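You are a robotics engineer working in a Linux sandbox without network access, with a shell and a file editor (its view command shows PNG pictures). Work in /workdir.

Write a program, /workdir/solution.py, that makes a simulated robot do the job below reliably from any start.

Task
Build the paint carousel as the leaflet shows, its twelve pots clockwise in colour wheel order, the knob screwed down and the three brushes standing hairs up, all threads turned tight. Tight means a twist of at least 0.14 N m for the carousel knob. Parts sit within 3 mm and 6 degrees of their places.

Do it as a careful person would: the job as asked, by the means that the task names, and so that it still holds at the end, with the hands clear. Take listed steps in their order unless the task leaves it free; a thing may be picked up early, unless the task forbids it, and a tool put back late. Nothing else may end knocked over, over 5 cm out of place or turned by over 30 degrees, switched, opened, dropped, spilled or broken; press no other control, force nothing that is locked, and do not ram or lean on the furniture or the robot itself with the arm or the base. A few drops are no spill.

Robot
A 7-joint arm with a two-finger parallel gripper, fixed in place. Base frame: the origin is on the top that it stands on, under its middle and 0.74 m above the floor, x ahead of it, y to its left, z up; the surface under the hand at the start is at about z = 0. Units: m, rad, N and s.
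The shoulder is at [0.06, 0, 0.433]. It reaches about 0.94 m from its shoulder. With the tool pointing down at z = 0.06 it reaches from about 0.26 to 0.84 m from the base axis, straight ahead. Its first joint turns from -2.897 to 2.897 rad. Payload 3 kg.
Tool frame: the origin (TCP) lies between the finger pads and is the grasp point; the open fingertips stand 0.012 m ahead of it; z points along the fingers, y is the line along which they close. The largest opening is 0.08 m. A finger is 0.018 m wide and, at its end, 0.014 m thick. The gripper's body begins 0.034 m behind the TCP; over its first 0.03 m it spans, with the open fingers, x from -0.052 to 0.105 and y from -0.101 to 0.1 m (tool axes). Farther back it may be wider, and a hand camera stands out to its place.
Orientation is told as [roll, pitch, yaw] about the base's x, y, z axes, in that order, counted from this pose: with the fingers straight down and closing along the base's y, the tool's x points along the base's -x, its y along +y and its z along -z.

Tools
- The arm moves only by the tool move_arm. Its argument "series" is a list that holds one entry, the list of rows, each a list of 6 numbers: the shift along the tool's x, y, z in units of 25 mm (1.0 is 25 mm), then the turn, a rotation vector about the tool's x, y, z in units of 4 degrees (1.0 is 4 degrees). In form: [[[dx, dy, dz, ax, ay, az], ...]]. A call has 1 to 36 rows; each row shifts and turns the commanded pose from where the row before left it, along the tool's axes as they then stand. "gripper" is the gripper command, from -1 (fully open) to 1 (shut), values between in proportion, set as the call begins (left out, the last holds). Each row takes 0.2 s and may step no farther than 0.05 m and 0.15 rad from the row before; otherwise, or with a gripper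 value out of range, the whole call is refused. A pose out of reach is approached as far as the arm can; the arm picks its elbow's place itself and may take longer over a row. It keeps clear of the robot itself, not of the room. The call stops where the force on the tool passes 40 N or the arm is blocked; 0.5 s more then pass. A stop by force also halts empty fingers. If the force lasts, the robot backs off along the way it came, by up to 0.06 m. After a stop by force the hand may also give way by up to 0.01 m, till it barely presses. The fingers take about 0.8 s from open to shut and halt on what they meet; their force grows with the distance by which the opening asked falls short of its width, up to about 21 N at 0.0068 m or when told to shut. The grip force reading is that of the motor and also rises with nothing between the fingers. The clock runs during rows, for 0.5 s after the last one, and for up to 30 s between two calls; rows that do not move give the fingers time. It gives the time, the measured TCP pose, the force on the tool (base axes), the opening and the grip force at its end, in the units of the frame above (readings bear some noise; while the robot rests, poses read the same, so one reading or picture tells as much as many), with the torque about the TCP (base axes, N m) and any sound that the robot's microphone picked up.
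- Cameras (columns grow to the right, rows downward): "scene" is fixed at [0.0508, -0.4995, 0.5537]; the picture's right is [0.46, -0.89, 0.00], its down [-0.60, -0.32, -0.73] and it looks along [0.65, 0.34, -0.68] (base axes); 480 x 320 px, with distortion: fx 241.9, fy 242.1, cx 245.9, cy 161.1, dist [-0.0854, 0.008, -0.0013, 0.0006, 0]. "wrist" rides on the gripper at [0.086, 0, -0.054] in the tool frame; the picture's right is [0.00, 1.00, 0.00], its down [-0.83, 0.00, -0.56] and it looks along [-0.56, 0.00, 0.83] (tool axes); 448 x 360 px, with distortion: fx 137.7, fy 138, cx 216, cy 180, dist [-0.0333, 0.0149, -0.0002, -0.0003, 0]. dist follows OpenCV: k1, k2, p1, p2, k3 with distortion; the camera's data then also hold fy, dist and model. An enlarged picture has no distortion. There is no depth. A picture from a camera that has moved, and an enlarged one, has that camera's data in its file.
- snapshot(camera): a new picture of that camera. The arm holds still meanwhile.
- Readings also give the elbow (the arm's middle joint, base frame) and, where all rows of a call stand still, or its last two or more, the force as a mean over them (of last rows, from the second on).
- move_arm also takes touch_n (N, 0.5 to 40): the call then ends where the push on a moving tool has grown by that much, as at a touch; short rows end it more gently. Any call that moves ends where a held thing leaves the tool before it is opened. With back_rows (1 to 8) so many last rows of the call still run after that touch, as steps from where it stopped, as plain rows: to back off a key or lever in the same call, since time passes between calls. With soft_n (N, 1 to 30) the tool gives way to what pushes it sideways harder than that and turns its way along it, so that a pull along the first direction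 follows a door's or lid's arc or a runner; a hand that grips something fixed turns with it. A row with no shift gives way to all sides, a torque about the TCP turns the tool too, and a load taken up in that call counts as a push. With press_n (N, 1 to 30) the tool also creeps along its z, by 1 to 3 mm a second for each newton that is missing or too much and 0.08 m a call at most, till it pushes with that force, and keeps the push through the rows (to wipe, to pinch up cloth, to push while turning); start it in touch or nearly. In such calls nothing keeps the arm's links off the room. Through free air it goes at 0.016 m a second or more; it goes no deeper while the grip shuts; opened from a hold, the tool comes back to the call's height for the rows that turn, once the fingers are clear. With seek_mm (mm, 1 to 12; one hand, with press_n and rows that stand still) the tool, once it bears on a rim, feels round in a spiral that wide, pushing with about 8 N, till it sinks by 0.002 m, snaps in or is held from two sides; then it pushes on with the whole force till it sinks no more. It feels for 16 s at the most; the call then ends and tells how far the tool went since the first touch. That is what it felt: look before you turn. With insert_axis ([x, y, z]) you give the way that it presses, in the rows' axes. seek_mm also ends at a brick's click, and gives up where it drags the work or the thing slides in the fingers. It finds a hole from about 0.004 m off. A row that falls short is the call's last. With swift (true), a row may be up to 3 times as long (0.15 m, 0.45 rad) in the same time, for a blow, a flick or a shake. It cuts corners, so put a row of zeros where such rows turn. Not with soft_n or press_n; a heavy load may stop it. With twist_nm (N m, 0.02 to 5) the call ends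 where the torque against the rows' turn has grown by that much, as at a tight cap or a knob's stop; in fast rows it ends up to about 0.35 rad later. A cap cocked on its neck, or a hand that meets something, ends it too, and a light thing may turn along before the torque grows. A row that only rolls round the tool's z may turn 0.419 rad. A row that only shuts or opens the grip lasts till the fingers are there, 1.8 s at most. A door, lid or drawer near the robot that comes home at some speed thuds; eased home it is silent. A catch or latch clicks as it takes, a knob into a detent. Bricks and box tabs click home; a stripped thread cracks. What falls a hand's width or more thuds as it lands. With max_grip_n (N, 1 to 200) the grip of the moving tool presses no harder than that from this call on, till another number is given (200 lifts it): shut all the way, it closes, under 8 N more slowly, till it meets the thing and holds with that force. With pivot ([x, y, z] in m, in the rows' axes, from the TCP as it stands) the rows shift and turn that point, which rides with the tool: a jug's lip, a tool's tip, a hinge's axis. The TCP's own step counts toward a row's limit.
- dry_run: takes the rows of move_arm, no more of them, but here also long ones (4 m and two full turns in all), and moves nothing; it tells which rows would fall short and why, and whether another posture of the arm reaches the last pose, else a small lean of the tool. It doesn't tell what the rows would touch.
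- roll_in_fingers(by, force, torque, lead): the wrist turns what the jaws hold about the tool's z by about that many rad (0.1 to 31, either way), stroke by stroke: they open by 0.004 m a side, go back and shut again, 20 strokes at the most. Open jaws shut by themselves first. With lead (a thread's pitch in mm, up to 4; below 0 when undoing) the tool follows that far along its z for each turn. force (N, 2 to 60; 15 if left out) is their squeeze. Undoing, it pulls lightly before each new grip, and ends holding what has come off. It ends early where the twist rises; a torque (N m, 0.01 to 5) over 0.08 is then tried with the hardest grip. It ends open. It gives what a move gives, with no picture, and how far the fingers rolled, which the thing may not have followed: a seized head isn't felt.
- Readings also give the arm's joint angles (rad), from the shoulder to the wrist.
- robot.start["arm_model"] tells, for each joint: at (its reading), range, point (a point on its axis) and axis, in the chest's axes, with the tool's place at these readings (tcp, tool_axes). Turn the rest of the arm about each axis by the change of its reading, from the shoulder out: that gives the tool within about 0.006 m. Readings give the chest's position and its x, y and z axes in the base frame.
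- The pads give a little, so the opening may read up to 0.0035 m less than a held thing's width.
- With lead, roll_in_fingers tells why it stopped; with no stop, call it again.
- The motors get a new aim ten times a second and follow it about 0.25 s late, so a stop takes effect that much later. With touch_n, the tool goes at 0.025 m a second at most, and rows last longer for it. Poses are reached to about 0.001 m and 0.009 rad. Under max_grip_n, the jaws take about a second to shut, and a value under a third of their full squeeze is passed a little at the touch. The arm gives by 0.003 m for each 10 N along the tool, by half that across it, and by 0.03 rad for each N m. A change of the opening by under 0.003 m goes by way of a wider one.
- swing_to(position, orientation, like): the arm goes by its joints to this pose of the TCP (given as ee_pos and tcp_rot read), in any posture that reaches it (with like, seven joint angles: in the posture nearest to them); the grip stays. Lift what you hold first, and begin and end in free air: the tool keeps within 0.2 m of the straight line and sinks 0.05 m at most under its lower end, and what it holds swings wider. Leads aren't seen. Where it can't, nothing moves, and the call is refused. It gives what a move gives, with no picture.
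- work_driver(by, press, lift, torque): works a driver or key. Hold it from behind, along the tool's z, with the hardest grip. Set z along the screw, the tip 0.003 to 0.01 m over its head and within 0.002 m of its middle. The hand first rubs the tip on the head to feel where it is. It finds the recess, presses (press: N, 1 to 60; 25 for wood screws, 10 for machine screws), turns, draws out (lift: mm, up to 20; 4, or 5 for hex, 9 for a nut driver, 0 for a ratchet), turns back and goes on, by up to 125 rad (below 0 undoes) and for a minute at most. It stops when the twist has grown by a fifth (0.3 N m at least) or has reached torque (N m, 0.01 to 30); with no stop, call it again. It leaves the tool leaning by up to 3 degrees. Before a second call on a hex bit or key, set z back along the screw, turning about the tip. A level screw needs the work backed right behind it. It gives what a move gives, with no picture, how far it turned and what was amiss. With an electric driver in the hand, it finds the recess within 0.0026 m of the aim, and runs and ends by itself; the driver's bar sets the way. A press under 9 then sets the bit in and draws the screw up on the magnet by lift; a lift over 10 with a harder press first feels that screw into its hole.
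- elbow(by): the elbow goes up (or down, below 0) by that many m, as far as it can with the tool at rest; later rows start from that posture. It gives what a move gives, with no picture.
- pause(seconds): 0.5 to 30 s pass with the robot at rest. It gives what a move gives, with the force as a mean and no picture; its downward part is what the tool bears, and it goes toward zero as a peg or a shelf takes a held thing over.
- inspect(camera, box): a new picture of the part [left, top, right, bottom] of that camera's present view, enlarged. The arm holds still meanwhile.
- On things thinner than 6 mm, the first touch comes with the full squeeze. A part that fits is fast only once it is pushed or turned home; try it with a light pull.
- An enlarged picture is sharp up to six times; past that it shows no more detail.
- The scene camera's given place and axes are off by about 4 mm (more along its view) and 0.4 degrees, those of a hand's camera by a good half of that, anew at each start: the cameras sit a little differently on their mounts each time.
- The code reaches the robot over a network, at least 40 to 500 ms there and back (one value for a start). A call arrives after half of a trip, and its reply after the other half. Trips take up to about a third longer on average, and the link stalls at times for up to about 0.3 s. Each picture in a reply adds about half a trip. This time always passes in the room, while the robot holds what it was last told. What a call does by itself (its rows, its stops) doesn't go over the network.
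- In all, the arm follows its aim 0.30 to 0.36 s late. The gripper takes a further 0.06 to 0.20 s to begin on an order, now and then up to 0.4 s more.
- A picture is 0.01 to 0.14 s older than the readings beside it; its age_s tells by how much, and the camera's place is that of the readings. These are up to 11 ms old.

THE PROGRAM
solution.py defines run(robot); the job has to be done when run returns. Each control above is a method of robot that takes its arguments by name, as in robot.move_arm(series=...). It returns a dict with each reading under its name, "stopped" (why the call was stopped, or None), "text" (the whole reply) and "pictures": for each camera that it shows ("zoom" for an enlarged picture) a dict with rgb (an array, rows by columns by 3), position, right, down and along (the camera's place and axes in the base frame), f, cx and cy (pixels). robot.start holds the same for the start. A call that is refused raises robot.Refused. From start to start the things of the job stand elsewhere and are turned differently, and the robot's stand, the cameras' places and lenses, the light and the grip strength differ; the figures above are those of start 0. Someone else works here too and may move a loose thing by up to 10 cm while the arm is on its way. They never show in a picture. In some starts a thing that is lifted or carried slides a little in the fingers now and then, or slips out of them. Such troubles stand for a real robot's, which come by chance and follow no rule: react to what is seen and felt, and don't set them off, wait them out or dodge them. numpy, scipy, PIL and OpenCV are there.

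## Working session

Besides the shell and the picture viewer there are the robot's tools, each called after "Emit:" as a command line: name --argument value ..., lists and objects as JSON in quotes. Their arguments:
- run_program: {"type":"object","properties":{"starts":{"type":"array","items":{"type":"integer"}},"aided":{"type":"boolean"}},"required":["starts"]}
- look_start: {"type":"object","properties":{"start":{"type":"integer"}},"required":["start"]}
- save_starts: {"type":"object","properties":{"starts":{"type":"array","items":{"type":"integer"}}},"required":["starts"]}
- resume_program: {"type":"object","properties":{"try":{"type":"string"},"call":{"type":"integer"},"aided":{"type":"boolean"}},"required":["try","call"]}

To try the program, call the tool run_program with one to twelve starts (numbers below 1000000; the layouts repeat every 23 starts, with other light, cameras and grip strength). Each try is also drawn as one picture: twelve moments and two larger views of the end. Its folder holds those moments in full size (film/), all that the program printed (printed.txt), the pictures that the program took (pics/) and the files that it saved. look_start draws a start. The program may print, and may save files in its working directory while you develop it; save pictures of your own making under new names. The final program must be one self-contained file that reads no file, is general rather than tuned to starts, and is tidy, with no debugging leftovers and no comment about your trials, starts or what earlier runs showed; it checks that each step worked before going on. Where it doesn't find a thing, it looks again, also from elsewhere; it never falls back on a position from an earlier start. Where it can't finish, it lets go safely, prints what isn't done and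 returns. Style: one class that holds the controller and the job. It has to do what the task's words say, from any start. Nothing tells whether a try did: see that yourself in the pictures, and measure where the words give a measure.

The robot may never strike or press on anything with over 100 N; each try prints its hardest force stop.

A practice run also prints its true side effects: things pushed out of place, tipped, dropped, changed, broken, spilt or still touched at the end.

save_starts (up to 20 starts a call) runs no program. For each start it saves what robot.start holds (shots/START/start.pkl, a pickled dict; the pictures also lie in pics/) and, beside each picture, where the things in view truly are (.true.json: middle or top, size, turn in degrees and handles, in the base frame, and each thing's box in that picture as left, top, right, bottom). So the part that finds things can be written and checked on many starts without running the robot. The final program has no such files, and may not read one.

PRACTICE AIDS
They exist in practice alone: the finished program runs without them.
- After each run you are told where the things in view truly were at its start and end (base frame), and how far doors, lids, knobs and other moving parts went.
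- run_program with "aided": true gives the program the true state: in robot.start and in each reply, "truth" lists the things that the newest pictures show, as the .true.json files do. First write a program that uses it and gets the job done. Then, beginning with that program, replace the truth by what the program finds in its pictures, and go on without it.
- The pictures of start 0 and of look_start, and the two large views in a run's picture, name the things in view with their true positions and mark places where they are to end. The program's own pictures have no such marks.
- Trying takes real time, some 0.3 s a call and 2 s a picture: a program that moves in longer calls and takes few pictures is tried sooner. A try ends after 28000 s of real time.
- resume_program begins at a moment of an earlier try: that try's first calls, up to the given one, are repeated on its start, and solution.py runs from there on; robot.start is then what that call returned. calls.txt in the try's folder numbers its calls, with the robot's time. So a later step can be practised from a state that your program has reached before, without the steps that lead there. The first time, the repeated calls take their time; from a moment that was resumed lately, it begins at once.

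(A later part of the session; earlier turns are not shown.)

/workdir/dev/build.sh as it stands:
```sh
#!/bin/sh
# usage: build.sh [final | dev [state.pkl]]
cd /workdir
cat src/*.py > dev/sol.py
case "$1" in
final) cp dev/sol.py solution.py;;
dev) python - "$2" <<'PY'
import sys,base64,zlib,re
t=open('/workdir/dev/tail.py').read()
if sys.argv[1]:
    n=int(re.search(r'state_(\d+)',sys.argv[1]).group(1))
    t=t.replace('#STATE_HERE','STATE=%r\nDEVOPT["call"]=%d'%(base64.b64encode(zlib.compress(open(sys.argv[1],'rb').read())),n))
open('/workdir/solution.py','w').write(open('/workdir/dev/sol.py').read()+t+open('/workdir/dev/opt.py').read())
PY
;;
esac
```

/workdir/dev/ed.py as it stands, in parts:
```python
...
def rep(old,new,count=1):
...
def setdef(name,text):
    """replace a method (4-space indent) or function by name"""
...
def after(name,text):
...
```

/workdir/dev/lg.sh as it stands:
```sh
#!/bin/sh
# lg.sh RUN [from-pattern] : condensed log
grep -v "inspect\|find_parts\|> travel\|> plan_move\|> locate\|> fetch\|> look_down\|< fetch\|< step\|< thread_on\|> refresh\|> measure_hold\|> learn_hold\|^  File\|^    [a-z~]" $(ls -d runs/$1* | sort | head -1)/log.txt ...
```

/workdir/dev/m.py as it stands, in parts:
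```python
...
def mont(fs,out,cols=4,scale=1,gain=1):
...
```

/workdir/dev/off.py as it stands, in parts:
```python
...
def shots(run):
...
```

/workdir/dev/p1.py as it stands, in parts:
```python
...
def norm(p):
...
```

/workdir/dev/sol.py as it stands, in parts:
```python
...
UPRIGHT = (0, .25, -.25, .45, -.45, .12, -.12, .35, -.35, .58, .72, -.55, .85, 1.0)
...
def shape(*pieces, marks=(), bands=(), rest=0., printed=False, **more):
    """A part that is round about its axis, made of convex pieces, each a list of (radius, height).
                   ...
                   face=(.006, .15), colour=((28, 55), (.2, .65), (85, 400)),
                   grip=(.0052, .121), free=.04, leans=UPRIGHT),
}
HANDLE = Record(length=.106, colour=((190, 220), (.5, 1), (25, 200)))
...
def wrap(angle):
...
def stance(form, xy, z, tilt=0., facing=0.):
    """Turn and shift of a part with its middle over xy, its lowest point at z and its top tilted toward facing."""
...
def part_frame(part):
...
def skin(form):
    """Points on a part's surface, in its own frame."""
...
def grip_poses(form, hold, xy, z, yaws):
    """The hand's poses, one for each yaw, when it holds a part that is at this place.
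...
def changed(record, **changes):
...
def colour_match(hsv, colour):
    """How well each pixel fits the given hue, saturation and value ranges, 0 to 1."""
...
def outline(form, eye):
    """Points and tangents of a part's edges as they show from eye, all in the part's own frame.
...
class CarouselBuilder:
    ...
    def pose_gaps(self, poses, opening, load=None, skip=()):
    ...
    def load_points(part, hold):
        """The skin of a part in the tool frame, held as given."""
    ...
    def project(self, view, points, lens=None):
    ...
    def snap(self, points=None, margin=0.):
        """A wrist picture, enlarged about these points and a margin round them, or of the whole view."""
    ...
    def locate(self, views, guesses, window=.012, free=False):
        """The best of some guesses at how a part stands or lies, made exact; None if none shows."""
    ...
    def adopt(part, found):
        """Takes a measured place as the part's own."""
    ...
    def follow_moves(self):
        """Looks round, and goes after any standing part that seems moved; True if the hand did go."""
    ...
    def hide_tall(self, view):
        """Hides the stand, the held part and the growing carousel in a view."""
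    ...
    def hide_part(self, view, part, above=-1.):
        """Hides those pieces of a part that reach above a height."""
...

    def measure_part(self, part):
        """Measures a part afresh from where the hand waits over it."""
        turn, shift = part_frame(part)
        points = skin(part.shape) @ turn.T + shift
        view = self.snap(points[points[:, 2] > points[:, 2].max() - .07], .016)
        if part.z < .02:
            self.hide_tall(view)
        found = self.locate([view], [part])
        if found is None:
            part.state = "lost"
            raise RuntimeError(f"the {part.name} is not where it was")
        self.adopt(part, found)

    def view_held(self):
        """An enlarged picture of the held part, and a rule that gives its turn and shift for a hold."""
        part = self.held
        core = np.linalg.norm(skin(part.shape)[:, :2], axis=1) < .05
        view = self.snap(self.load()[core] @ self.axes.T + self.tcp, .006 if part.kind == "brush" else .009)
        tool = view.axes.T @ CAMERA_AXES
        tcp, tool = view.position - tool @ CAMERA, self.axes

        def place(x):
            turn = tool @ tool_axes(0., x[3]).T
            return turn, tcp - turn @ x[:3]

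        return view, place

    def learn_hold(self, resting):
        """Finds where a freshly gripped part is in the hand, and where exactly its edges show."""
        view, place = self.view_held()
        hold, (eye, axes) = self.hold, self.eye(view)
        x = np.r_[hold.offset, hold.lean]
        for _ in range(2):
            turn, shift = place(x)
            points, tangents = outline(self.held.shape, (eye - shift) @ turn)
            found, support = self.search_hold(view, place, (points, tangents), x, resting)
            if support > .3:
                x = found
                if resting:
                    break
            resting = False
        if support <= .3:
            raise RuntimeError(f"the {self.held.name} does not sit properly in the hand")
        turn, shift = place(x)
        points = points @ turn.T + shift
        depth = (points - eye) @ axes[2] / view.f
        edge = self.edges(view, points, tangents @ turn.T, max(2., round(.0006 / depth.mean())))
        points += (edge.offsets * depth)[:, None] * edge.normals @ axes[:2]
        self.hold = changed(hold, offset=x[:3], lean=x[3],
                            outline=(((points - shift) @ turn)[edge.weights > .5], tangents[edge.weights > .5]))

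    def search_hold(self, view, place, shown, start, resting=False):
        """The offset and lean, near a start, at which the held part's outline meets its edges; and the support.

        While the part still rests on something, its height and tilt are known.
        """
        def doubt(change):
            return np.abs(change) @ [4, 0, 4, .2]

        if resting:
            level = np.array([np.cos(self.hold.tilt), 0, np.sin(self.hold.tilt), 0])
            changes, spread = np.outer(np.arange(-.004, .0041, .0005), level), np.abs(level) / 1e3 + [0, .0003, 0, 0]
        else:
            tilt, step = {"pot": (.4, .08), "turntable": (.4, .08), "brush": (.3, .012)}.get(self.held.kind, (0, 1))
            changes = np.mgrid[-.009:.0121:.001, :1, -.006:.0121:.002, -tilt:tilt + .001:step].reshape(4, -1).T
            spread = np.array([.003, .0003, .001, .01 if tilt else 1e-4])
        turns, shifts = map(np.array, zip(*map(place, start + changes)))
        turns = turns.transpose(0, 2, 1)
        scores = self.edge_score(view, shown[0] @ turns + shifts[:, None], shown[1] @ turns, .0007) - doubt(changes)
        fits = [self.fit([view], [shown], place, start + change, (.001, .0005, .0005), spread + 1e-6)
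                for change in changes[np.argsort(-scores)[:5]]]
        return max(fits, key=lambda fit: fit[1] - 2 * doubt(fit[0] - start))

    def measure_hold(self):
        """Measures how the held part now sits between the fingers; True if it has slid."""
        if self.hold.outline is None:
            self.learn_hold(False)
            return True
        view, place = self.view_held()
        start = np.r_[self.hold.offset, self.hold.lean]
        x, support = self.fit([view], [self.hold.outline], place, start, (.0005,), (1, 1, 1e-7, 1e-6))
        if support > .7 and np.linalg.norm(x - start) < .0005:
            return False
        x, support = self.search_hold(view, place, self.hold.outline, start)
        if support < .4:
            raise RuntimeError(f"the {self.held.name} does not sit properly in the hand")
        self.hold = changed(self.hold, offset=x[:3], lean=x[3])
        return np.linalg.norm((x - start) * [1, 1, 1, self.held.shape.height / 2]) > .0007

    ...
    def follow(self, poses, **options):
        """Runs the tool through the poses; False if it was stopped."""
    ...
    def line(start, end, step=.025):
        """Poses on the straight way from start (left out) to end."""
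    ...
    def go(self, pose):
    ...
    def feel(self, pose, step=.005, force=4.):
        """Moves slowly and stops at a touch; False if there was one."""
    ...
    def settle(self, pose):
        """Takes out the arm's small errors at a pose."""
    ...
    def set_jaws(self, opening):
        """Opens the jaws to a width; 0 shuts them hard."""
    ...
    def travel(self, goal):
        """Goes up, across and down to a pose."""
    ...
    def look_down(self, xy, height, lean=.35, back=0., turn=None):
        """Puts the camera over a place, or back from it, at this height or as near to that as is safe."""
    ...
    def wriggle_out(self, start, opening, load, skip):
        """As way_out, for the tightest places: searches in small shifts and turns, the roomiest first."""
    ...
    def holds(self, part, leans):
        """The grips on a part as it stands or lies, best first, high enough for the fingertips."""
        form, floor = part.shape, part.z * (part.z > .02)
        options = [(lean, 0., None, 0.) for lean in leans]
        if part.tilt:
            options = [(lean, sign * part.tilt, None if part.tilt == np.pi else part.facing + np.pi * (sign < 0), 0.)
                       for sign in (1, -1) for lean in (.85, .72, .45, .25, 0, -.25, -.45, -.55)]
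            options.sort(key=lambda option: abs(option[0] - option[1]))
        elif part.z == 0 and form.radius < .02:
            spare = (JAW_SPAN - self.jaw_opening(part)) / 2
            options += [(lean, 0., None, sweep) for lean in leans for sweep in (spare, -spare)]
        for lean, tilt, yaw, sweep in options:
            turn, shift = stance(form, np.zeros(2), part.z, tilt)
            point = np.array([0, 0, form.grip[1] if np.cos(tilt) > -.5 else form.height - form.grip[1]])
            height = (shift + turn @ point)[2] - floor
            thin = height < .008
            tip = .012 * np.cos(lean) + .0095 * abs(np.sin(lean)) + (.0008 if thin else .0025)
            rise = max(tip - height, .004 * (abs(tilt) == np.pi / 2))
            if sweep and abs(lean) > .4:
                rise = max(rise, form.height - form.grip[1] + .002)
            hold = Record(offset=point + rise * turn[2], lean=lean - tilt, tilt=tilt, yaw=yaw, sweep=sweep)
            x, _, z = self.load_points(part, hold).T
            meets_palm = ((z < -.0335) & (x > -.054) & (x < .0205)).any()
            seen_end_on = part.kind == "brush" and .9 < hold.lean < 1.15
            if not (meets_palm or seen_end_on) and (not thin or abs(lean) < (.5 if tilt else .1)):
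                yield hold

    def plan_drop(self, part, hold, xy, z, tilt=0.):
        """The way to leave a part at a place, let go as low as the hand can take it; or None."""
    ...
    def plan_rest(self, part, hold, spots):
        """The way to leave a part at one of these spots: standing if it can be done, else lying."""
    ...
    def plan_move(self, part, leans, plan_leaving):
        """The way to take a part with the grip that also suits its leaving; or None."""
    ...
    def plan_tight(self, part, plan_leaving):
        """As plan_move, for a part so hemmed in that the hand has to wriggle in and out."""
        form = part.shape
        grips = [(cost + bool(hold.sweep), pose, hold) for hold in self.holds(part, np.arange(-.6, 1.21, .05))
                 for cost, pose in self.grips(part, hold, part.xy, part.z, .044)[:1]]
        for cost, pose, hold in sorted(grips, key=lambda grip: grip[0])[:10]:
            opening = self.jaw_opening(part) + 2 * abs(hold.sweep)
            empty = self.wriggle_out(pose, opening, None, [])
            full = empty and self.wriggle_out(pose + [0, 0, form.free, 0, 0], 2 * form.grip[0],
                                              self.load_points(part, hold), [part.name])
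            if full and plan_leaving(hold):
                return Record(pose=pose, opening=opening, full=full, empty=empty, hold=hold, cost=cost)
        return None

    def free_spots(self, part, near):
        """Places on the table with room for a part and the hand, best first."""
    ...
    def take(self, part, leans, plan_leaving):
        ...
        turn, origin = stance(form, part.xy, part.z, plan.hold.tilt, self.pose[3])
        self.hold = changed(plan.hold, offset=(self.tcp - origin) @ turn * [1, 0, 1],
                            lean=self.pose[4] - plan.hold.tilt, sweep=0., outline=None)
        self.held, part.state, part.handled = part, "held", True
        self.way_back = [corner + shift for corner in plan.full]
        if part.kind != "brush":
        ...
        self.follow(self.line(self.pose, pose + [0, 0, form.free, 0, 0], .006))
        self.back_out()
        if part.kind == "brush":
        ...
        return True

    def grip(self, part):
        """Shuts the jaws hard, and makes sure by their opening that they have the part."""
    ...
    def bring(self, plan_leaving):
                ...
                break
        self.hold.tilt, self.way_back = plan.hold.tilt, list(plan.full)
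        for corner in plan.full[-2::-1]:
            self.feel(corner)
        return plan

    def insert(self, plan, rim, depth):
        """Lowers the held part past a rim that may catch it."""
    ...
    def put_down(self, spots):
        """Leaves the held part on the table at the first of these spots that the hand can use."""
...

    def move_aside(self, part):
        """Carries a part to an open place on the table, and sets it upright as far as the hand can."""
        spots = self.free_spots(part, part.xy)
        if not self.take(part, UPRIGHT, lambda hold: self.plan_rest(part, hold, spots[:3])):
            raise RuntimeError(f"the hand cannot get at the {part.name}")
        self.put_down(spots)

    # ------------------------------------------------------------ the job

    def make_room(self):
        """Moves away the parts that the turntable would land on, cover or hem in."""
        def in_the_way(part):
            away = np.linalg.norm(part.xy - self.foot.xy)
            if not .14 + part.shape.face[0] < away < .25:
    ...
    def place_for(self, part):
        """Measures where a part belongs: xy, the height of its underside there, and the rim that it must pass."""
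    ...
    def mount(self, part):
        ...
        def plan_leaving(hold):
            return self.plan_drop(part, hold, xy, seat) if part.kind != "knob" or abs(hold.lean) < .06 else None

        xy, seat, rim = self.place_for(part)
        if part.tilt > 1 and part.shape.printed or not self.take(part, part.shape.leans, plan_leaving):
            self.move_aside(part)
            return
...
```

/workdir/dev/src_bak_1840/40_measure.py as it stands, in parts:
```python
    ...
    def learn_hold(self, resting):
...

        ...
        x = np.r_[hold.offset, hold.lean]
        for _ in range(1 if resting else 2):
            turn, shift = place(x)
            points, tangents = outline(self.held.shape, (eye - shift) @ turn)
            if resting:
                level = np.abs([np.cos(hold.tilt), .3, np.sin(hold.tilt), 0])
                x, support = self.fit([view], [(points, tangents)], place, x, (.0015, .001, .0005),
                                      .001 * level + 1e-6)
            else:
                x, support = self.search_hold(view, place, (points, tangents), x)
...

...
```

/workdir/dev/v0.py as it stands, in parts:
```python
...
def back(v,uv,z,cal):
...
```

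```bash
cd /workdir/dev; cat > e41.py <<'E'
from ed import *
rep('''            full = empty and self.wriggle_out(pose + [0, 0, form.free, 0, 0], 2 * form.grip[0],
                                              self.load_points(part, hold), [part.name])
''','''            full = empty and self.wriggle_out(pose + [0, 0, form.free if part.z else .003, 0, 0], 2 * form.grip[0],
                                              self.load_points(part, hold), [part.name])
''')
setdef('take','''
    def take(self, part, plan_taking):
        """Picks a part up in the way that plan_taking gives; False if there is none."""
        form = part.shape
        for attempt in range(5):
            plan = plan_taking()
            if plan is None:
                return False
            self.set_jaws(plan.opening)
            self.travel(plan.empty[-1])
            if attempt < 2 and self.follow_moves():
                continue
            facing = part.facing
            self.measure_part(part)
            yaw = plan.pose[3] + (plan.hold.yaw is not None) * wrap(part.facing - facing)
            pose = grip_poses(form, plan.hold, part.xy, part.z, yaw)[0]
            way_in = np.array([pose, *(plan.empty + (pose - plan.pose))])
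            if self.pose_gaps(way_in, plan.opening, skip=[part.name]).min() > .002:
                break
        else:
            raise RuntimeError(f"the {part.name} does not keep still")
        if np.linalg.norm(self.pose - plan.empty[-1]) > .03:
            self.travel(way_in[-1])
        self.settle(way_in[-1])
        self.go_in(way_in)
        self.settle(pose)
        self.grip(part)
        turn, origin = stance(form, part.xy, part.z, plan.hold.tilt, self.pose[3])
        self.hold = changed(plan.hold, offset=(self.tcp - origin) @ turn * [1, 0, 1],
                            lean=self.pose[4] - plan.hold.tilt, sweep=0., outline=None)
        self.held, part.state, part.handled = part, "held", True
        self.way_back = list(plan.full + (pose - plan.pose))
        if part.kind != "brush":
            self.learn_hold(True)
        lift = min(form.free, plan.full[0][2] - plan.pose[2])
        self.follow(self.line(self.pose, pose + [0, 0, lift, 0, 0], .006))
        self.back_out()
        return True
''')
setdef('back_out','''
    def go_in(self, corners):
        """Feels its way through these corners, from the last to the first, and notes them for the way back."""
        self.way_back = [corners[-1]]
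        for corner in corners[-2::-1]:
            if not self.feel(corner, .01) and np.linalg.norm(self.tcp - corner[:3]) > .002:
                raise RuntimeError("the hand touched something on its way in")
            self.way_back.insert(0, corner)

    def back_out(self):
        """Leaves a tight place by the corners that were noted on the way in."""
        while self.way_back:
            if self.way_back[0][2] > self.tcp[2] - .003:
                self.go(self.way_back[0])
            self.way_back.pop(0)
''')
rep('''        self.hold.tilt, self.way_back = plan.hold.tilt, list(plan.full)
        for corner in plan.full[-2::-1]:
            self.feel(corner)
        return plan
''','''        self.hold.tilt = plan.hold.tilt
        self.go_in(plan.full)
        return plan
''')
setdef('move_aside','''
    def move_aside(self, part):
        """Carries a part to an open place on the table, and sets it upright as far as the hand can."""
        def plan_leaving(hold):
            return self.plan_rest(part, hold, spots[:3])

        spots = self.free_spots(part, part.xy)
        if not self.take(part, lambda: self.plan_move(part, UPRIGHT, plan_leaving)
                         or self.plan_tight(part, plan_leaving)):
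            part.state = "lost"
            raise RuntimeError(f"the hand cannot get at the {part.name}")
        self.put_down(spots)
''')
rep('''            return self.plan_drop(part, hold, xy, seat) if part.kind != "knob" or abs(hold.lean) < .06 else None

        xy, seat, rim = self.place_for(part)
        if part.tilt > 1 and part.shape.printed or not self.take(part, part.shape.leans, plan_leaving):
''','''            unfit = {"knob": abs(hold.lean) > .06, "brush": hold.lean > .5}.get(part.kind)
            return None if unfit else self.plan_drop(part, hold, xy, seat)

        xy, seat, rim = self.place_for(part)
        overturned = part.tilt > 1 and part.shape.printed
        if overturned or not self.take(part, lambda: self.plan_move(part, part.shape.leans, plan_leaving)):
''')
rep('''            seen_end_on = part.kind == "brush" and .9 < hold.lean < 1.15
            if not (meets_palm or seen_end_on) and (''','''            if not meets_palm and (''')
rep('''grip=(.0052, .121), free=.04, leans=UPRIGHT),''','''grip=(.0052, .121), free=.04, leans=(-.72, -.55, -.85, -.45, -.35, -.25, 0, .25, .45, -1.0)),''')

# measure_part looks from above when the waiting hand does not see the part
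setdef('measure_part','''
    def measure_part(self, part):
        """Measures a part afresh: from where the hand waits over it or, failing that, from above."""
        turn, shift = part_frame(part)
        points = skin(part.shape) @ turn.T + shift
        for again in (False, True):
            if again:
                self.look_down(part.xy, points[:, 2].max() + .17, .2, .06)
            view = self.snap(points[points[:, 2] > points[:, 2].max() - .07], .016)
            if part.z < .02:
                self.hide_tall(view)
            found = self.locate([view], [part])
            if found:
                self.adopt(part, found)
                return
        part.state = "lost"
        raise RuntimeError(f"the {part.name} is not where it was")
''')
E
python e41.py; cd ..; grep -a -B14 -A3 "is not where it was" runs/036_start115/log.txt | cut -c1-220 | head -60
```

```text
        < plan_move plan([ 0.5078 -0.2109  0.126  -0.8939  0.25  ] cost 0.02 z 0.005 tilt 0.00 n1/1)  
        #864 move_arm t=1533 rows=3 {gripper:0.3400} [0.6403, 0.0177, 0.2203] F [0.09, 0.13, -0.01] T [0.0, -0.01, 0.0] w 0.0261 0.1  
        > travel [ 0.5078 -0.2109  0.202  -0.8939  0.25  ]
          #865 move_arm t=1536 rows=13 {} [0.508, -0.2104, 0.2022] F [0.9, 0.3, -0.7] T [-0.01, 0.01, -0.01] w 0.0261 0.2  
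        > follow_moves
          #866 inspect [0, 0, 448, 360]
          > find_parts [view] [] [[ 0.1656 -0.4558],[0.7656 0.1442]] 0.6000
          < find_parts {}  
        < follow_moves False  
        > measure_part brush 3
          #867 inspect [178, 168, 253, 228]
          > locate [view] [brush 3]
            fit fit_part [-0.0003  0.0013  0.      0.      0.      0.    ] support 0.31
          < locate   TRUE [] 
        ! measure_part RuntimeError('the brush 3 is not where it was')
      ! take RuntimeError('the brush 3 is not where it was')
    ! mount RuntimeError('the brush 3 is not where it was')
  ! step RuntimeError('the brush 3 is not where it was')
  > recover
    > measure_post
      > look_down [0.5841 0.0433] 0.3000
```

```bash
cd /workdir; for r in 115 131 132; do grep -a -A3 "> measure_part brush" runs/036_start$r/log.txt | grep -a "inspect\|fit " | tr -s ' ' | tr '\n' ' '; echo; done; cd dev; F=""; for r in 115 131 132; do for n in $(grep -a -A1 "> measure_part brush" ../runs/036_start$r/log.txt | grep -a -o "#[0-9]*" | tr -d '#' | tail -4); do F="$F ../runs/036_start$r/f$(printf %04d $n)_fit_part.jpg"; done; done; python m.py 4 .55 $F
```

```text
 #581 inspect [175, 150, 258, 216]  fit fit_part [ 0.0002 0.0005 0. 0. -0. -0. ] support 0.78  #638 inspect [116, 79, 317, 241]  fit fit_part [-0.0004 0.0004 0. 0. 0. 0.001 ] support 0.72  #706 inspect [114, 80, 316, 242]  fit fit_part [-0.0005 0.0002 0. -0. -0. -0.0041] support 0.57  #774 inspect [116, 80, 318, 242]  fit fit_part [-0. 0.0007 0. 0. 0. -0.0002] support 0.69  #822 inspect [178, 167, 253, 227]  fit fit_part [ 0.0007 -0.0007 0. -0. -0. -0. ] support 0.88  #867 inspect [178, 168, 253, 228]  fit fit_part [-0.0003 0.0013 0. 0. 0. 0. ] support 0.31  #886 inspect [179, 168, 254, 228]  fit fit_part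 [ 0.0011 -0.0001 0. 0. -0. 0. ] support 0.86  #943 inspect [146, 117, 285, 229]  fit fit_part [-0.0008 0.0001 -0. 0. 0. 0.0006] support 0.74 
 #697 inspect [174, 150, 256, 217]  fit fit_part [ 0.0006 -0.0001 0. 0. -0. 0. ] support 0.85  #761 inspect [116, 79, 318, 241]  fit fit_part [-0.0003 0.0001 0. -0. 0. 0.0015] support 0.65  #803 inspect [179, 168, 253, 228]  fit fit_part [ 0.0002 0.0004 0. 0. 0. -0. ] support 0.80  #875 inspect [116, 80, 317, 242]  fit fit_part [-0.0009 -0.0002 0. -0. 0. 0.0023] support 0.63  #909 inspect [178, 167, 252, 227]  #944 inspect [180, 167, 255, 227]  fit fit_part [-0.0001 -0.0007 0. 0. 0. -0. ] support 0.84  #1026 inspect [115, 79, 316, 242]  fit fit_part [-0.0009 -0.0001 0. -0. 0. -0.0005] support 0.64 
 #591 inspect [177, 149, 260, 216]  fit fit_part [ 0.0001 0.0001 0. 0. -0. 0. ] support 0.81  #646 inspect [115, 80, 317, 241]  fit fit_part [ 0.0013 0.0004 0. 0. -0. 0.002 ] support 0.59  #731 inspect [116, 80, 317, 242]  fit fit_part [-0.0002 -0.001 0. -0. -0. -0.0015] support 0.70  #765 inspect [179, 167, 253, 227]  fit fit_part [-0.0003 -0.0002 0. -0. -0. -0. ] support 0.86  #803 inspect [179, 168, 254, 228]  #838 inspect [179, 169, 254, 229]  fit fit_part [-0.0006 0. 0. -0. -0. -0. ] support 0.64  #921 inspect [116, 79, 317, 241]  fit fit_part [ 0.0001 0.0005 0. -0. 0. 0.0003] support 0.45 Traceback (most recent call last):
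  File "/workdir/dev/m.py", line 15, in <module>
    mont(sys.argv[3:],'/workdir/view/m.png',cols,scale)
    ~~~~^^^^^^^^^^^^^^^^^^^^^^^^^^^^^^^^^^^^^^^^^^^^^^^
  File "/workdir/dev/m.py", line 4, in mont
    ims=[Image.open(f).convert('RGB') if isinstance(f,str) else Image.fromarray(f) for f in fs]
         ~~~~~~~~~~^^^
    fp = builtins.open(filename, "rb")
FileNotFoundError: [Errno 2] No such file or directory: '../runs/036_start131/f0909_fit_part.jpg'
```

View /workdir/view/m.png

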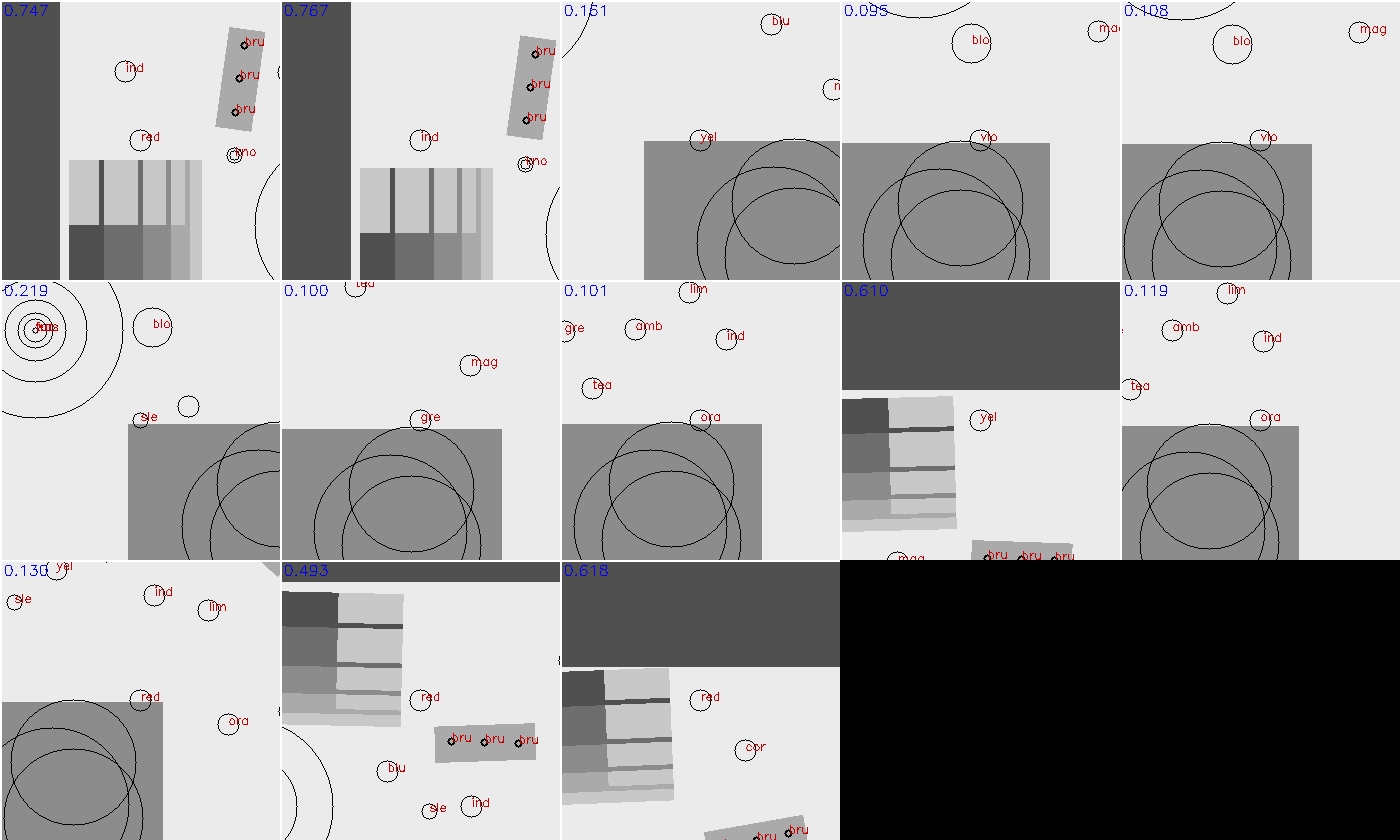

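```bash
cd /workdir/dev; cat > a33.py <<'E'
from off import *
L=[]
for r,ns in (('115',(822,867,886,943)),('131',(803,909,944,1026)),('132',(765,803,838,921))):
    s=shots('036_start'+r); L+=[s[n] for n in ns]
mont(L,'/workdir/view/m.png',4,.8)
E
python a33.py; grep -a -A12 "#803 inspect" ../runs/036_start132/log.txt | cut -c1-200|head -8;  grep -a -B3 -A3 "#838 inspect" ../runs/036_start132/log.txt | cut -c1-200; grep -a -A3 "#765 inspect" ../runs/036_start132/log.txt | cut -c1-200
```

```text
          #803 inspect [179, 168, 254, 228]
          > locate [view] [brush 3]
          < locate   TRUE [] 
        ! measure_part RuntimeError('the brush 3 is not where it was')
      ! take RuntimeError('the brush 3 is not where it was')
    ! mount RuntimeError('the brush 3 is not where it was')
  ! step RuntimeError('the brush 3 is not where it was')
  > recover
          < find_parts {}  
        < follow_moves False  
        > measure_part brush 3
          #838 inspect [179, 169, 254, 229]
          > locate [view] [brush 3]
            fit fit_part [-0.0006  0.      0.     -0.     -0.     -0.    ] support 0.64
          < locate brush 3@[0.4537 0.1729] z0.0050 t0.00 f2.09 s0.64  TRUE [] 
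          #765 inspect [179, 167, 253, 227]
          > locate [view] [brush 2]
            fit fit_part [-0.0003 -0.0002  0.     -0.     -0.     -0.    ] support 0.86
          < locate brush 2@[0.4546 0.1177] z0.0050 t0.00 f2.57 s0.86  TRUE [] 
```

View /workdir/view/m.png

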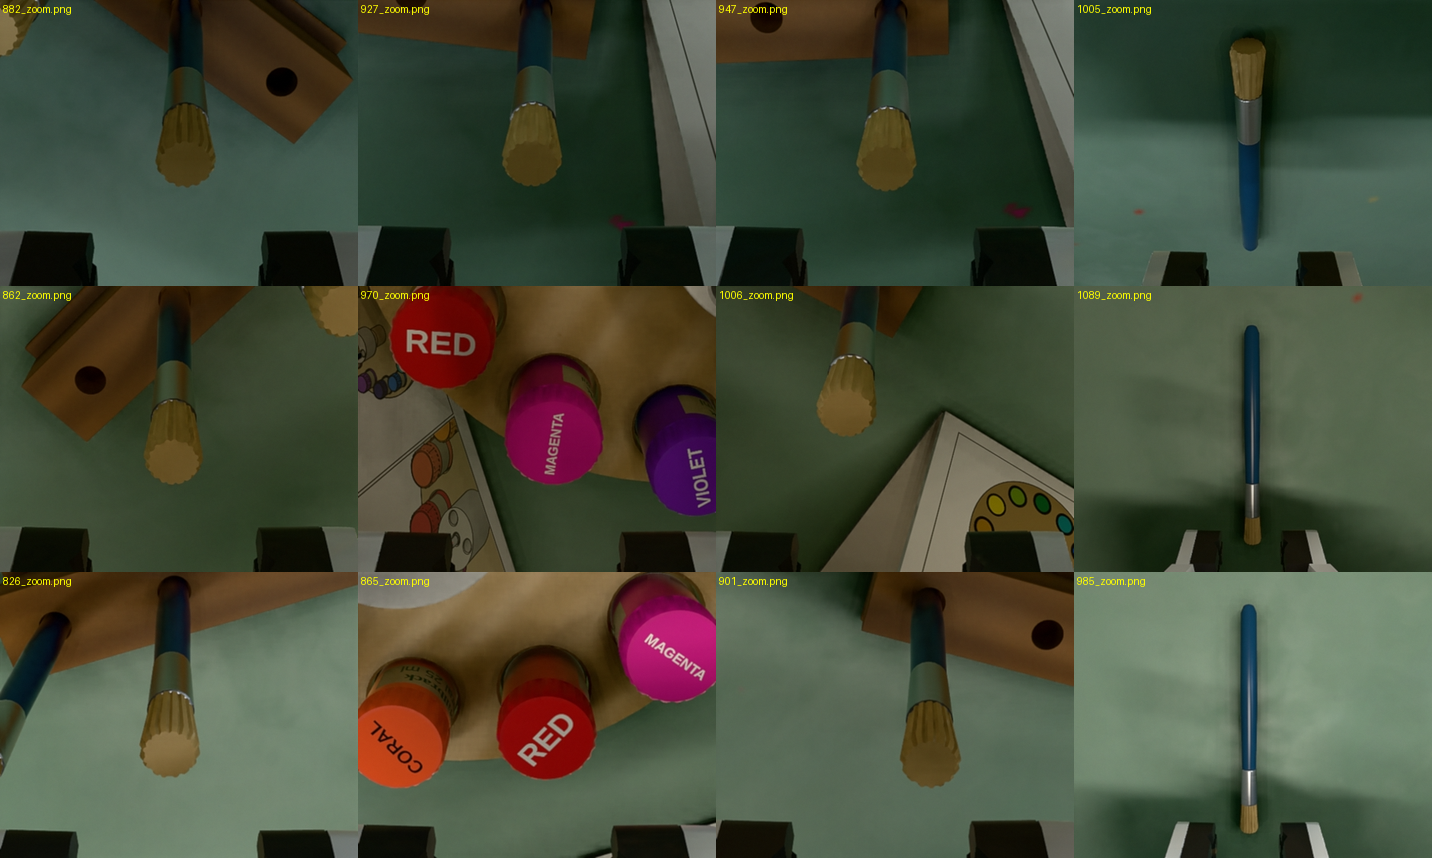

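```bash
cd /workdir; for r in 131 132; do grep -a -n "find_rack\|locate brush 3\|> step brush\|^ *! step" runs/036_start$r/log.txt | tr -s ' ' | cut -c1-150; echo; done; grep -a -B6 -A6 "jaws missed" runs/036_start127/log.txt | head -16 | tr -s ' ' | cut -c1-200;  grep -a -B22 -A1 "! learn_hold\|! measure_hold" runs/036_start132/log.txt | head -40 | tr -s ' ' | cut -c1-200
```

```text
33: > find_rack [18]
42: < locate brush 3@[0.4009 0.1748] z0.0050 t0.00 f-1.15 s0.85 TRUE [] 
172: > find_rack [18]
181: < locate brush 3@[0.4003 0.1762] z0.0050 t0.00 f-1.77 s0.88 TRUE [] 
856: ! step RuntimeError('the amber slipped out of the fingers')
1436: ! step RuntimeError('the indigo slipped out of the fingers')
1953: > step brush 1 loose
2088: ! step RuntimeError('the brush 1 is held up on its way down')
2130: > step brush 1 lost
2137: > find_rack [view,view]
2167: > step brush 1 loose
2292: > step brush 2 loose
2382: ! step RuntimeError('the brush 2 is held up on its way down')
2478: > step brush 2 lost
2485: > find_rack [view,view]
2488: < locate brush 3@[0.3949 0.5077] z0.0050 t0.00 f-2.84 s0.40 TRUE [] 
2513: > step brush 2 loose
2604: > step brush 3 loose
2638: ! step RuntimeError('the brush 3 is not where it was')
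2677: > step brush 3 lost
2688: < locate brush 3@[0.3782 0.5091] z0.0050 t0.05 f1.66 s0.36 TRUE [] 
2695: < locate brush 3@[0.4118 0.5158] z0.0050 t0.15 f2.98 s0.35 TRUE [] 
2702: > find_rack [view,view]
2713: > find_rack [view,view]
2716: < locate brush 3@[0.4034 0.1896] z0.0050 t0.00 f2.56 s0.77 TRUE [] 
2717: > step brush 3 loose
2749: < locate brush 3@[0.3997 0.177 ] z0.0050 t0.00 f-0.17 s0.84 TRUE [] 
2892: ! step RuntimeError('the brush 3 does not go in')
2960: > step brush 3 lost
2968: > find_rack [view,view]
2991: < locate brush 3@[0.1167 0.7099] z0.0000 t1.57 f-2.90 s0.53 TRUE [] 
2993: > step brush 3 loose
3024: < locate brush 3@[0.1158 0.7099] z0.0000 t1.57 f-2.90 s0.64 TRUE [] 
3084: < locate brush 3@[0.3453 0.4922] z0.1104 t0.04 f0.43 s0.77 TRUE [] 

33: > find_rack [18]
42: < locate brush 3@[0.451 0.1634] z0.0050 t0.00 f-0.04 s0.68 TRUE [] 
164: > find_rack [18]
173: < locate brush 3@[0.4523 0.1655] z0.0050 t0.00 f-1.96 s0.64 TRUE [] 
1143: ! step RuntimeError('the blue does not sit properly in the hand')
1720: > step brush 1 loose
1804: ! step RuntimeError('the brush 1 is held up on its way down')
1846: > step brush 1 lost
1853: > find_rack [view,view]
1858: < locate brush 3@[0.3409 0.4137] z0.0050 t0.00 f-2.51 s0.45 TRUE [] 
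1883: > step brush 1 loose
2070: ! step RuntimeError('the brush 1 does not go in')
2158: > step brush 1 lost
2165: > find_rack [view,view]
2194: > step brush 1 loose
2294: > step brush 2 loose
2420: > step brush 3 loose
2452: ! step RuntimeError('the brush 3 is not where it was')
2499: > step brush 3 lost
2524: > find_rack [view,view]
2534: > find_rack [view,view]
2537: < locate brush 3@[0.4532 0.1824] z0.0050 t0.00 f2.11 s0.55 TRUE [] 
2538: > step brush 3 loose
2570: < locate brush 3@[0.4537 0.1729] z0.0050 t0.00 f2.09 s0.64 TRUE [] 
2686: ! step RuntimeError('the brush 3 does not go in')
2802: > step brush 3 lost
2811: > find_rack [view,view]
2834: < locate brush 3@[0.1364 0.6857] z0.0000 t1.57 f-2.93 s0.58 TRUE [] 
2836: > step brush 3 loose
2865: < locate brush 3@[0.1377 0.6862] z0.0000 t1.57 f-2.93 s0.45 TRUE [] 
2940: < locate brush 3@[0.2937 0.4213] z0.1000 t0.00 f-2.61 s0.75 TRUE [] 

 fit fit_part [0. 0.0004 0. 0. 0. 0.0005] support 0.69
 < locate brush 1@[0.6203 0.314 ] z0.0000 t1.57 f2.12 s0.69 TRUE [(684, [0.37, -0.292, 0.08], 0)] 
 #685 move_arm t=1277 rows=2 {} [0.5963, 0.353, 0.0861] F [-0.9, 0.9, -0.2] T [0.02, 0.01, -0.01] w 0.0259 0.0 
 #686 move_arm t=1280 rows=9 {touch_n:4.0000} [0.5964, 0.3527, 0.0153] F [0.2, -0.5, -0.6] T [0.0, 0.02, -0.01] w 0.0259 0.1 
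 #687 move_arm t=1282 rows=3 {gripper:1.0000} [0.5965, 0.3528, 0.0154] F [0.1, -0.06, 0.05] T [0.0, 0.0, 0.02] w 0.0002 25.2 
 #688 move_arm t=1284 rows=3 {gripper:0.3400} [0.5965, 0.3528, 0.0153] F [0.14, 0.24, -0.06] T [0.02, 0.0, 0.0] w 0.026 0.0 
 ! take RuntimeError('the jaws missed the brush 1')
 ! mount RuntimeError('the jaws missed the brush 1')
 ! step RuntimeError('the jaws missed the brush 1')
 > recover
 #689 move_arm t=1285 rows=4 {} [0.5946, 0.3522, 0.0861] F [0.2, 0.6, -0.2] T [-0.02, -0.01, -0.01] w 0.026 0.1 
 > measure_post
 > look_down [0.5137 0.0035] 0.3000
 > travel [0.5176 0.0657 0.2198 1.5078 0.35 ]
 #690 move_arm t=1286 rows=2 {} [0.5957, 0.3523, 0.0903] F [0.7, 0.7, -0.4] T [0.01, 0.0, 0.03] w 0.026 0.1 
 < follow_moves False 
 > measure_part blue
 #364 inspect [167, 144, 265, 223]
 > locate [view] [blue]
 fit fit_part [-0.0005 -0. 0. 0. 0. -0. ] support 0.93
 < locate blue@[0.1232 0.4017] z0.0000 t0.00 f-1.41 s0.93 TRUE@364 {'centre': [0.123, 0.402, 0.023], 'size': [0.034, 0.034, 0.046], 'yaw': 166.0, 'tilt': 0, 'foot_top_z': [0.0, 0.046]} 
 #365 move_arm t=580 rows=2 {} [0.1229, 0.4012, 0.0932] F [0.6, 0.4, -0.3] T [-0.01, -0.02, 0.0] w 0.0454 0.1 
 #366 move_arm t=583 rows=7 {touch_n:4.0000} [0.1233, 0.4023, 0.0369] F [0.8, 0.4, 0.2] T [-0.01, -0.03, -0.02] w 0.0454 0.1 
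 #367 move_arm t=584 rows=2 {} [0.1233, 0.4021, 0.0379] F [-0.7, 1.3, 0.1] T [-0.01, 0.02, -0.03] w 0.0454 0.1 
 #368 move_arm t=585 rows=3 {gripper:1.0000} [0.1227, 0.402, 0.0388] F [0.14, 0.08, 0.43] T [0.0, -0.03, 0.02] w 0.0333 24.2 
 > learn_hold True
 #369 inspect [151, 175, 281, 278]
 fit search_hold [ 0.0029 0.0005 0.0388 -0.005 ] support 0.21
 fit search_hold [ 0.0033 0. 0.0388 -0.005 ] support 0.20
 fit search_hold [ 0.0023 0.0001 0.0388 -0.005 ] support 0.14
 fit search_hold [ 0.0034 0. 0.0388 -0.005 ] support 0.18
 fit search_hold [ 0.0025 -0.0001 0.0388 -0.005 ] support 0.13
 fit search_hold [ 0.0067 0.0002 0.0324 -0.0847] support 0.29
 fit search_hold [ 0.0078 -0. 0.032 -0.0053] support 0.27
 fit search_hold [ 0.0053 0.0001 0.0328 -0.1651] support 0.30
 fit search_hold [ 0.0044 0. 0.0348 -0.0851] support 0.26
 fit search_hold [ 0.0029 0. 0.035 -0.1645] support 0.28
 ! learn_hold RuntimeError('the blue does not sit properly in the hand')
 ! take RuntimeError('the blue does not sit properly in the hand')
```

```bash
cd /workdir; sh dev/lg.sh 036_start132 "blue does not" 200 | head -30 | cut -c1-200; cd dev; python - <<'E'
from off import *
s=shots('036_start132')
mont([s[364],s[369],'/workdir/runs/036_start132/f0369_search_hold.jpg'],'/workdir/view/m.png',3,1)
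E
```

```text
! learn_hold RuntimeError('the blue does not sit properly in the hand')
! take RuntimeError('the blue does not sit properly in the hand')
! mount RuntimeError('the blue does not sit properly in the hand')
! step RuntimeError('the blue does not sit properly in the hand')
> recover
#370 t=587 rows=4 {} [0.1233, 0.4011, 0.1059] F [0.5, -0.4, 0.4] w 0.0333 24.2  
> put_down [6]
> bring fn
#371 t=589 rows=2 {} [0.1235, 0.4012, 0.1135] F [0.4, 0.1, 0.2] w 0.0333 24.3  
#372 t=590 rows=6 {} [0.0195, 0.4073, 0.115] F [0.6, 1.1, -0.2] w 0.0333 23.6  
#373 t=592 rows=2 {} [0.0199, 0.4078, 0.1066] F [0.3, -0.6, -1.3] w 0.0333 23.5  
fit search_hold [-0.0001  0.0001  0.0396 -0.0058] support 0.88
fit search_hold [-0.0009  0.0001  0.0395 -0.0371] support 0.82
fit search_hold [-0.0001  0.0001  0.0396 -0.0057] support 0.86
fit search_hold [-0.0002  0.0001  0.0396 -0.0062] support 0.84
fit search_hold [ 0.0001  0.0001  0.0395 -0.0039] support 0.87
fit search_hold [-0.0001  0.0001  0.0396 -0.0044] support 0.93
fit search_hold [-0.0001  0.0001  0.0396 -0.0035] support 0.90
fit search_hold [-0.0005  0.0001  0.0396 -0.0192] support 0.88
fit search_hold [-0.0001  0.0001  0.0396 -0.0029] support 0.88
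fit search_hold [-0.0003  0.0001  0.0396 -0.0147] support 0.88
< learn_hold  hold([-0.0001  0.0001  0.0396] -0.004) TRUE@374 {'centre': [0.019, 0.407, 0.091], 'yaw': 180.0, 'tilt': 1, 'foot_top_z': [0.068, 0.114]} ES
< measure_hold True hold([-0.0001  0.0001  0.0396] -0.004) TRUE@374 {'centre': [0.019, 0.407, 0.091], 'yaw': 180.0, 'tilt': 1, 'foot_top_z': [0.068, 0.114]} ES
#375 t=593 rows=2 {} [0.0197, 0.408, 0.1074] F [0.3, 0.2, 0.7] w 0.0333 24.5  
fit measure_hold [-0.0001  0.      0.0396 -0.0044] support 0.97
< measure_hold False hold([-0.0001  0.0001  0.0396] -0.004) TRUE@376 {'centre': [0.019, 0.407, 0.092], 'yaw': 180.0, 'tilt': 1, 'foot_top_z': [0.068, 0.115]} ES
< bring plan([ 0.0201  0.408   0.0396  3.4837 -0.0044] cost 0.00 z 0.000 tilt 0.00 n1/1)  
> lower 0.0000 True
#377 t=597 rows=14 {touch_n:6.0000} [0.0191, 0.408, 0.0437] F [0.0, -0.7, 0.0] w 0.0333 24.3  
#378 t=599 rows=6 {touch_n:3.0000} [0.02, 0.4085, 0.039] F [-0.4, 0.5, 0.1] w 0.0333 24.2 STOP row 6 touch
```

View /workdir/view/m.png

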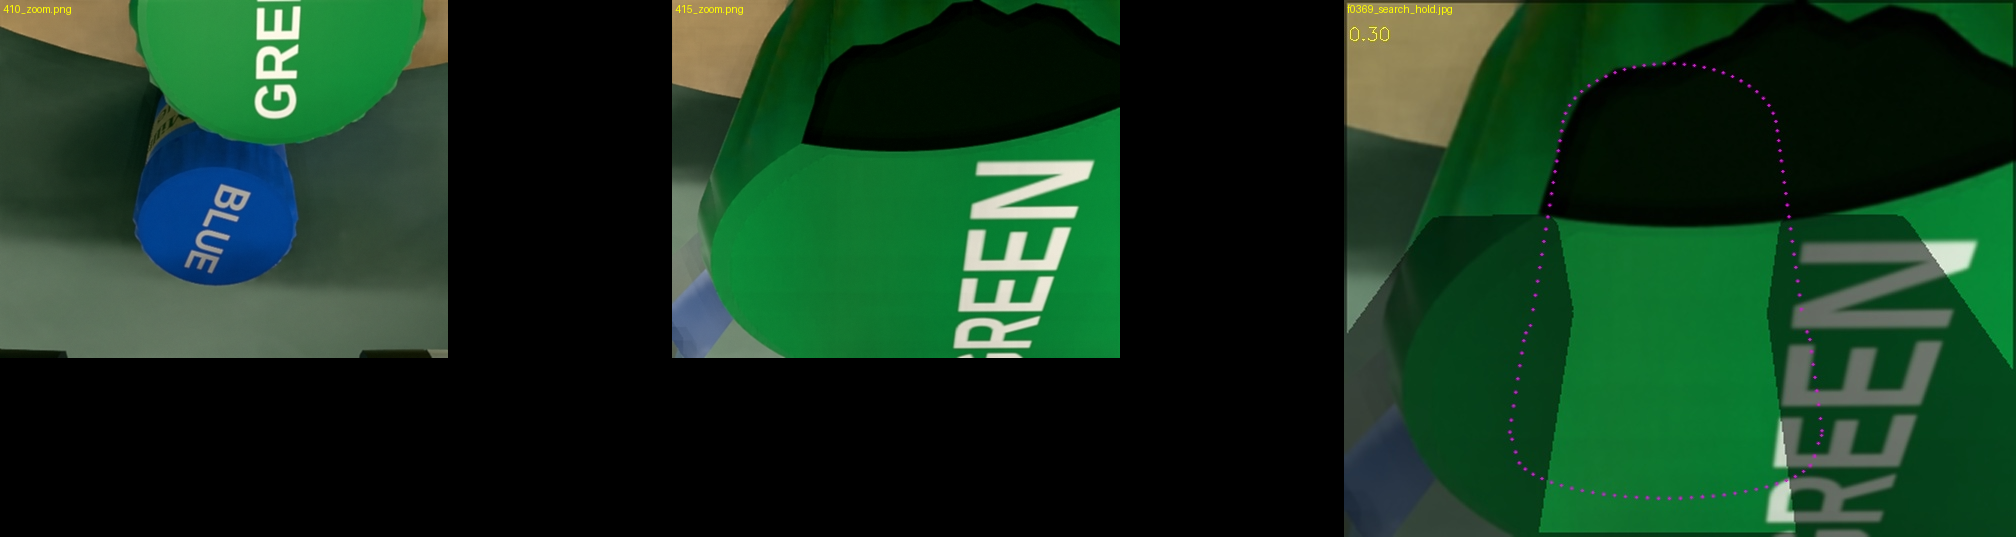

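```bash
cd /workdir/dev; cat a27.py; cat > e42.py <<'E'
from ed import *
rep('''        for _ in range(2):
            turn, shift = place(x)
            points, tangents = outline(self.held.shape, (eye - shift) @ turn)
            found, support = self.search_hold(view, place, (points, tangents), x, resting)
            if support > .3:
                x = found
                if resting:
                    break
            resting = False
        if support <= .3:
''','''        for _ in range(1 if resting else 2):
            turn, shift = place(x)
            points, tangents = outline(self.held.shape, (eye - shift) @ turn)
            x, support = self.search_hold(view, place, (points, tangents), x, resting)
        if resting and support < .45:
            return
        if support < .3:
''')
rep('''        """Finds where a freshly gripped part is in the hand, and where exactly its edges show."""
''','''        """Finds where a freshly gripped part is in the hand, and where exactly its edges show.

        If it does not show well where it still rests, that is left for later.
        """
''')
rep('''            tilt, step = {"pot": (.4, .08), "turntable": (.4, .08), "brush": (.3, .012)}.get(self.held.kind, (0, 1))
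            changes = np.mgrid[-.009:.0121:.001, :1, -.006:.0121:.002, -tilt:tilt + .001:step].reshape(4, -1).T
''','''            tilt = .4 * (self.held.kind in ("pot", "turntable"))
            changes = np.mgrid[-.009:.0121:.001, :1, -.006:.0121:.002, -tilt:tilt + .001:.08].reshape(4, -1).T
''')
rep(""".006 if part.kind == "brush" else .009)""",""".014 if part.kind == "brush" else .009)""")
rep('''        if self.hold.outline is None:
            self.learn_hold(False)
''','''        if self.held.kind == "brush":
            return self.measure_brush()
        if self.hold.outline is None:
            self.learn_hold(False)
''')
after('measure_hold','''
    def measure_brush(self):
        """As measure_hold, for a brush: by where its blue handle ends, as far as it is seen from the side."""
        view, place = self.view_held()
        for brush in self.brushes:
            if brush.state == "mounted":
                self.hide_part(view, brush)
        start = np.r_[self.hold.offset, self.hold.lean]
        turn, shift = place(start)
        eye = (self.eye(view)[0] - shift) @ turn
        strip = np.moveaxis(np.mgrid[:1, -.002:.002:9j, -.035:.13:.00025][:, 0], 0, -1)
        pixels = np.float32(self.project(view, strip @ turn.T + shift))
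        match = colour_match(cv2.cvtColor(view.rgb, cv2.COLOR_RGB2HSV), HANDLE.colour)
        blue = cv2.remap(match, pixels, None, cv2.INTER_LINEAR).max(0) > .5
        shown = cv2.remap(view.clear, pixels, None, cv2.INTER_NEAREST).max(0) > 0
        runs = cv2.connectedComponents(cv2.morphologyEx(np.uint8(blue & shown), cv2.MORPH_CLOSE, np.ones((9, 1))))[1]
        run = np.flatnonzero(runs == np.argmax(np.bincount(runs[:, 0], runs[:, 0] > 0)))
        heights, ends = strip[0, :, 2], []

        def seen_at(point, x):
            """The height on the strip at which a point of the brush shows."""
            moved, offset = place(x)
            ray = (moved @ point + offset - shift) @ turn - eye
            return eye[2] - ray[2] * eye[0] / ray[0]

        for index, radius, z in ((run[0], .0025, 0), (run[-1], .0052, HANDLE.length)):
            point = np.array([radius * np.sign(eye[0]), 0, z])
            if (abs(eye[0]) > .62 * abs(eye[2] - z) and shown[max(index - 6, 0):index + 7].all()
                    and abs(heights[index] - seen_at(point, start)) < .025):
                ends.append((point, heights[index]))
        x = least_squares(lambda x: np.r_[[(seen_at(point, x) - height) / .0006 for point, height in ends],
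                                          (x - start) / [.0003, .0001, .004, .05]], start, x_scale=1e-3).x
        self.hold = changed(self.hold, offset=x[:3], lean=x[3])
        return np.linalg.norm(place(x)[1] - shift) > .001
''')
rep('''            unfit = {"knob": abs(hold.lean) > .06, "brush": hold.lean > .5}.get(part.kind)
            return None if unfit else self.plan_drop(part, hold, xy, seat)
''','''            return self.plan_drop(part, hold, xy, seat) if part.kind != "knob" or abs(hold.lean) < .06 else None
''')
rep('''            options.sort(key=lambda option: abs(option[0] - option[1]))
''','''            options.sort(key=lambda option: abs(option[0] - option[1]) + (part.kind == "brush" and option[1] < 0))
''')
E
python e42.py; cd ..; sh dev/build.sh
```

```text
from off import *
def heldviews(run):
    L=open(f'/workdir/runs/{run}/log.txt',errors='ignore').read().split('\n'); out=[]; held=False; k=0
    for i,l in enumerate(L):
        if '> take brush' in l: held=True
        if '> learn_hold' in l and held: k+=1
        if '> step' in l: held=False
        if held and ('> learn_hold' in l or '> measure_hold' in l):
            m=re.search(r'#(\d+) inspect',L[i+1])
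            if m: out.append((k,int(m.group(1))))
    return out
if __name__=='__main__':
  ims=[];ms=[]
  for run in ('036_start129','036_start115','036_start116','036_start131','036_start122','036_start127','036_start132','036_start134'):
    F=shots(run); H=heldviews(run); c=state_at(run,H[0][1]); c.opening=.0104
    for k,n in (H[0],H[1],H[len(H)//2],H[-1]):
        v=c.make_view(pic(F[n])); hsv=cv2.cvtColor(v.rgb,cv2.COLOR_RGB2HSV); m=colour_match(hsv,HANDLE.colour)
        print(run,n,hsv[30,224].round(2),hsv[100,224].round(2),end=' | ')
        ims.append(np.vstack([np.uint8(np.clip(v.rgb,0,255))[:240,175:275],np.uint8(255*m)[:240,175:275,None].repeat(3,2)]))
    print()
  mont(ims,'/workdir/view/m.png',16,1.)
```

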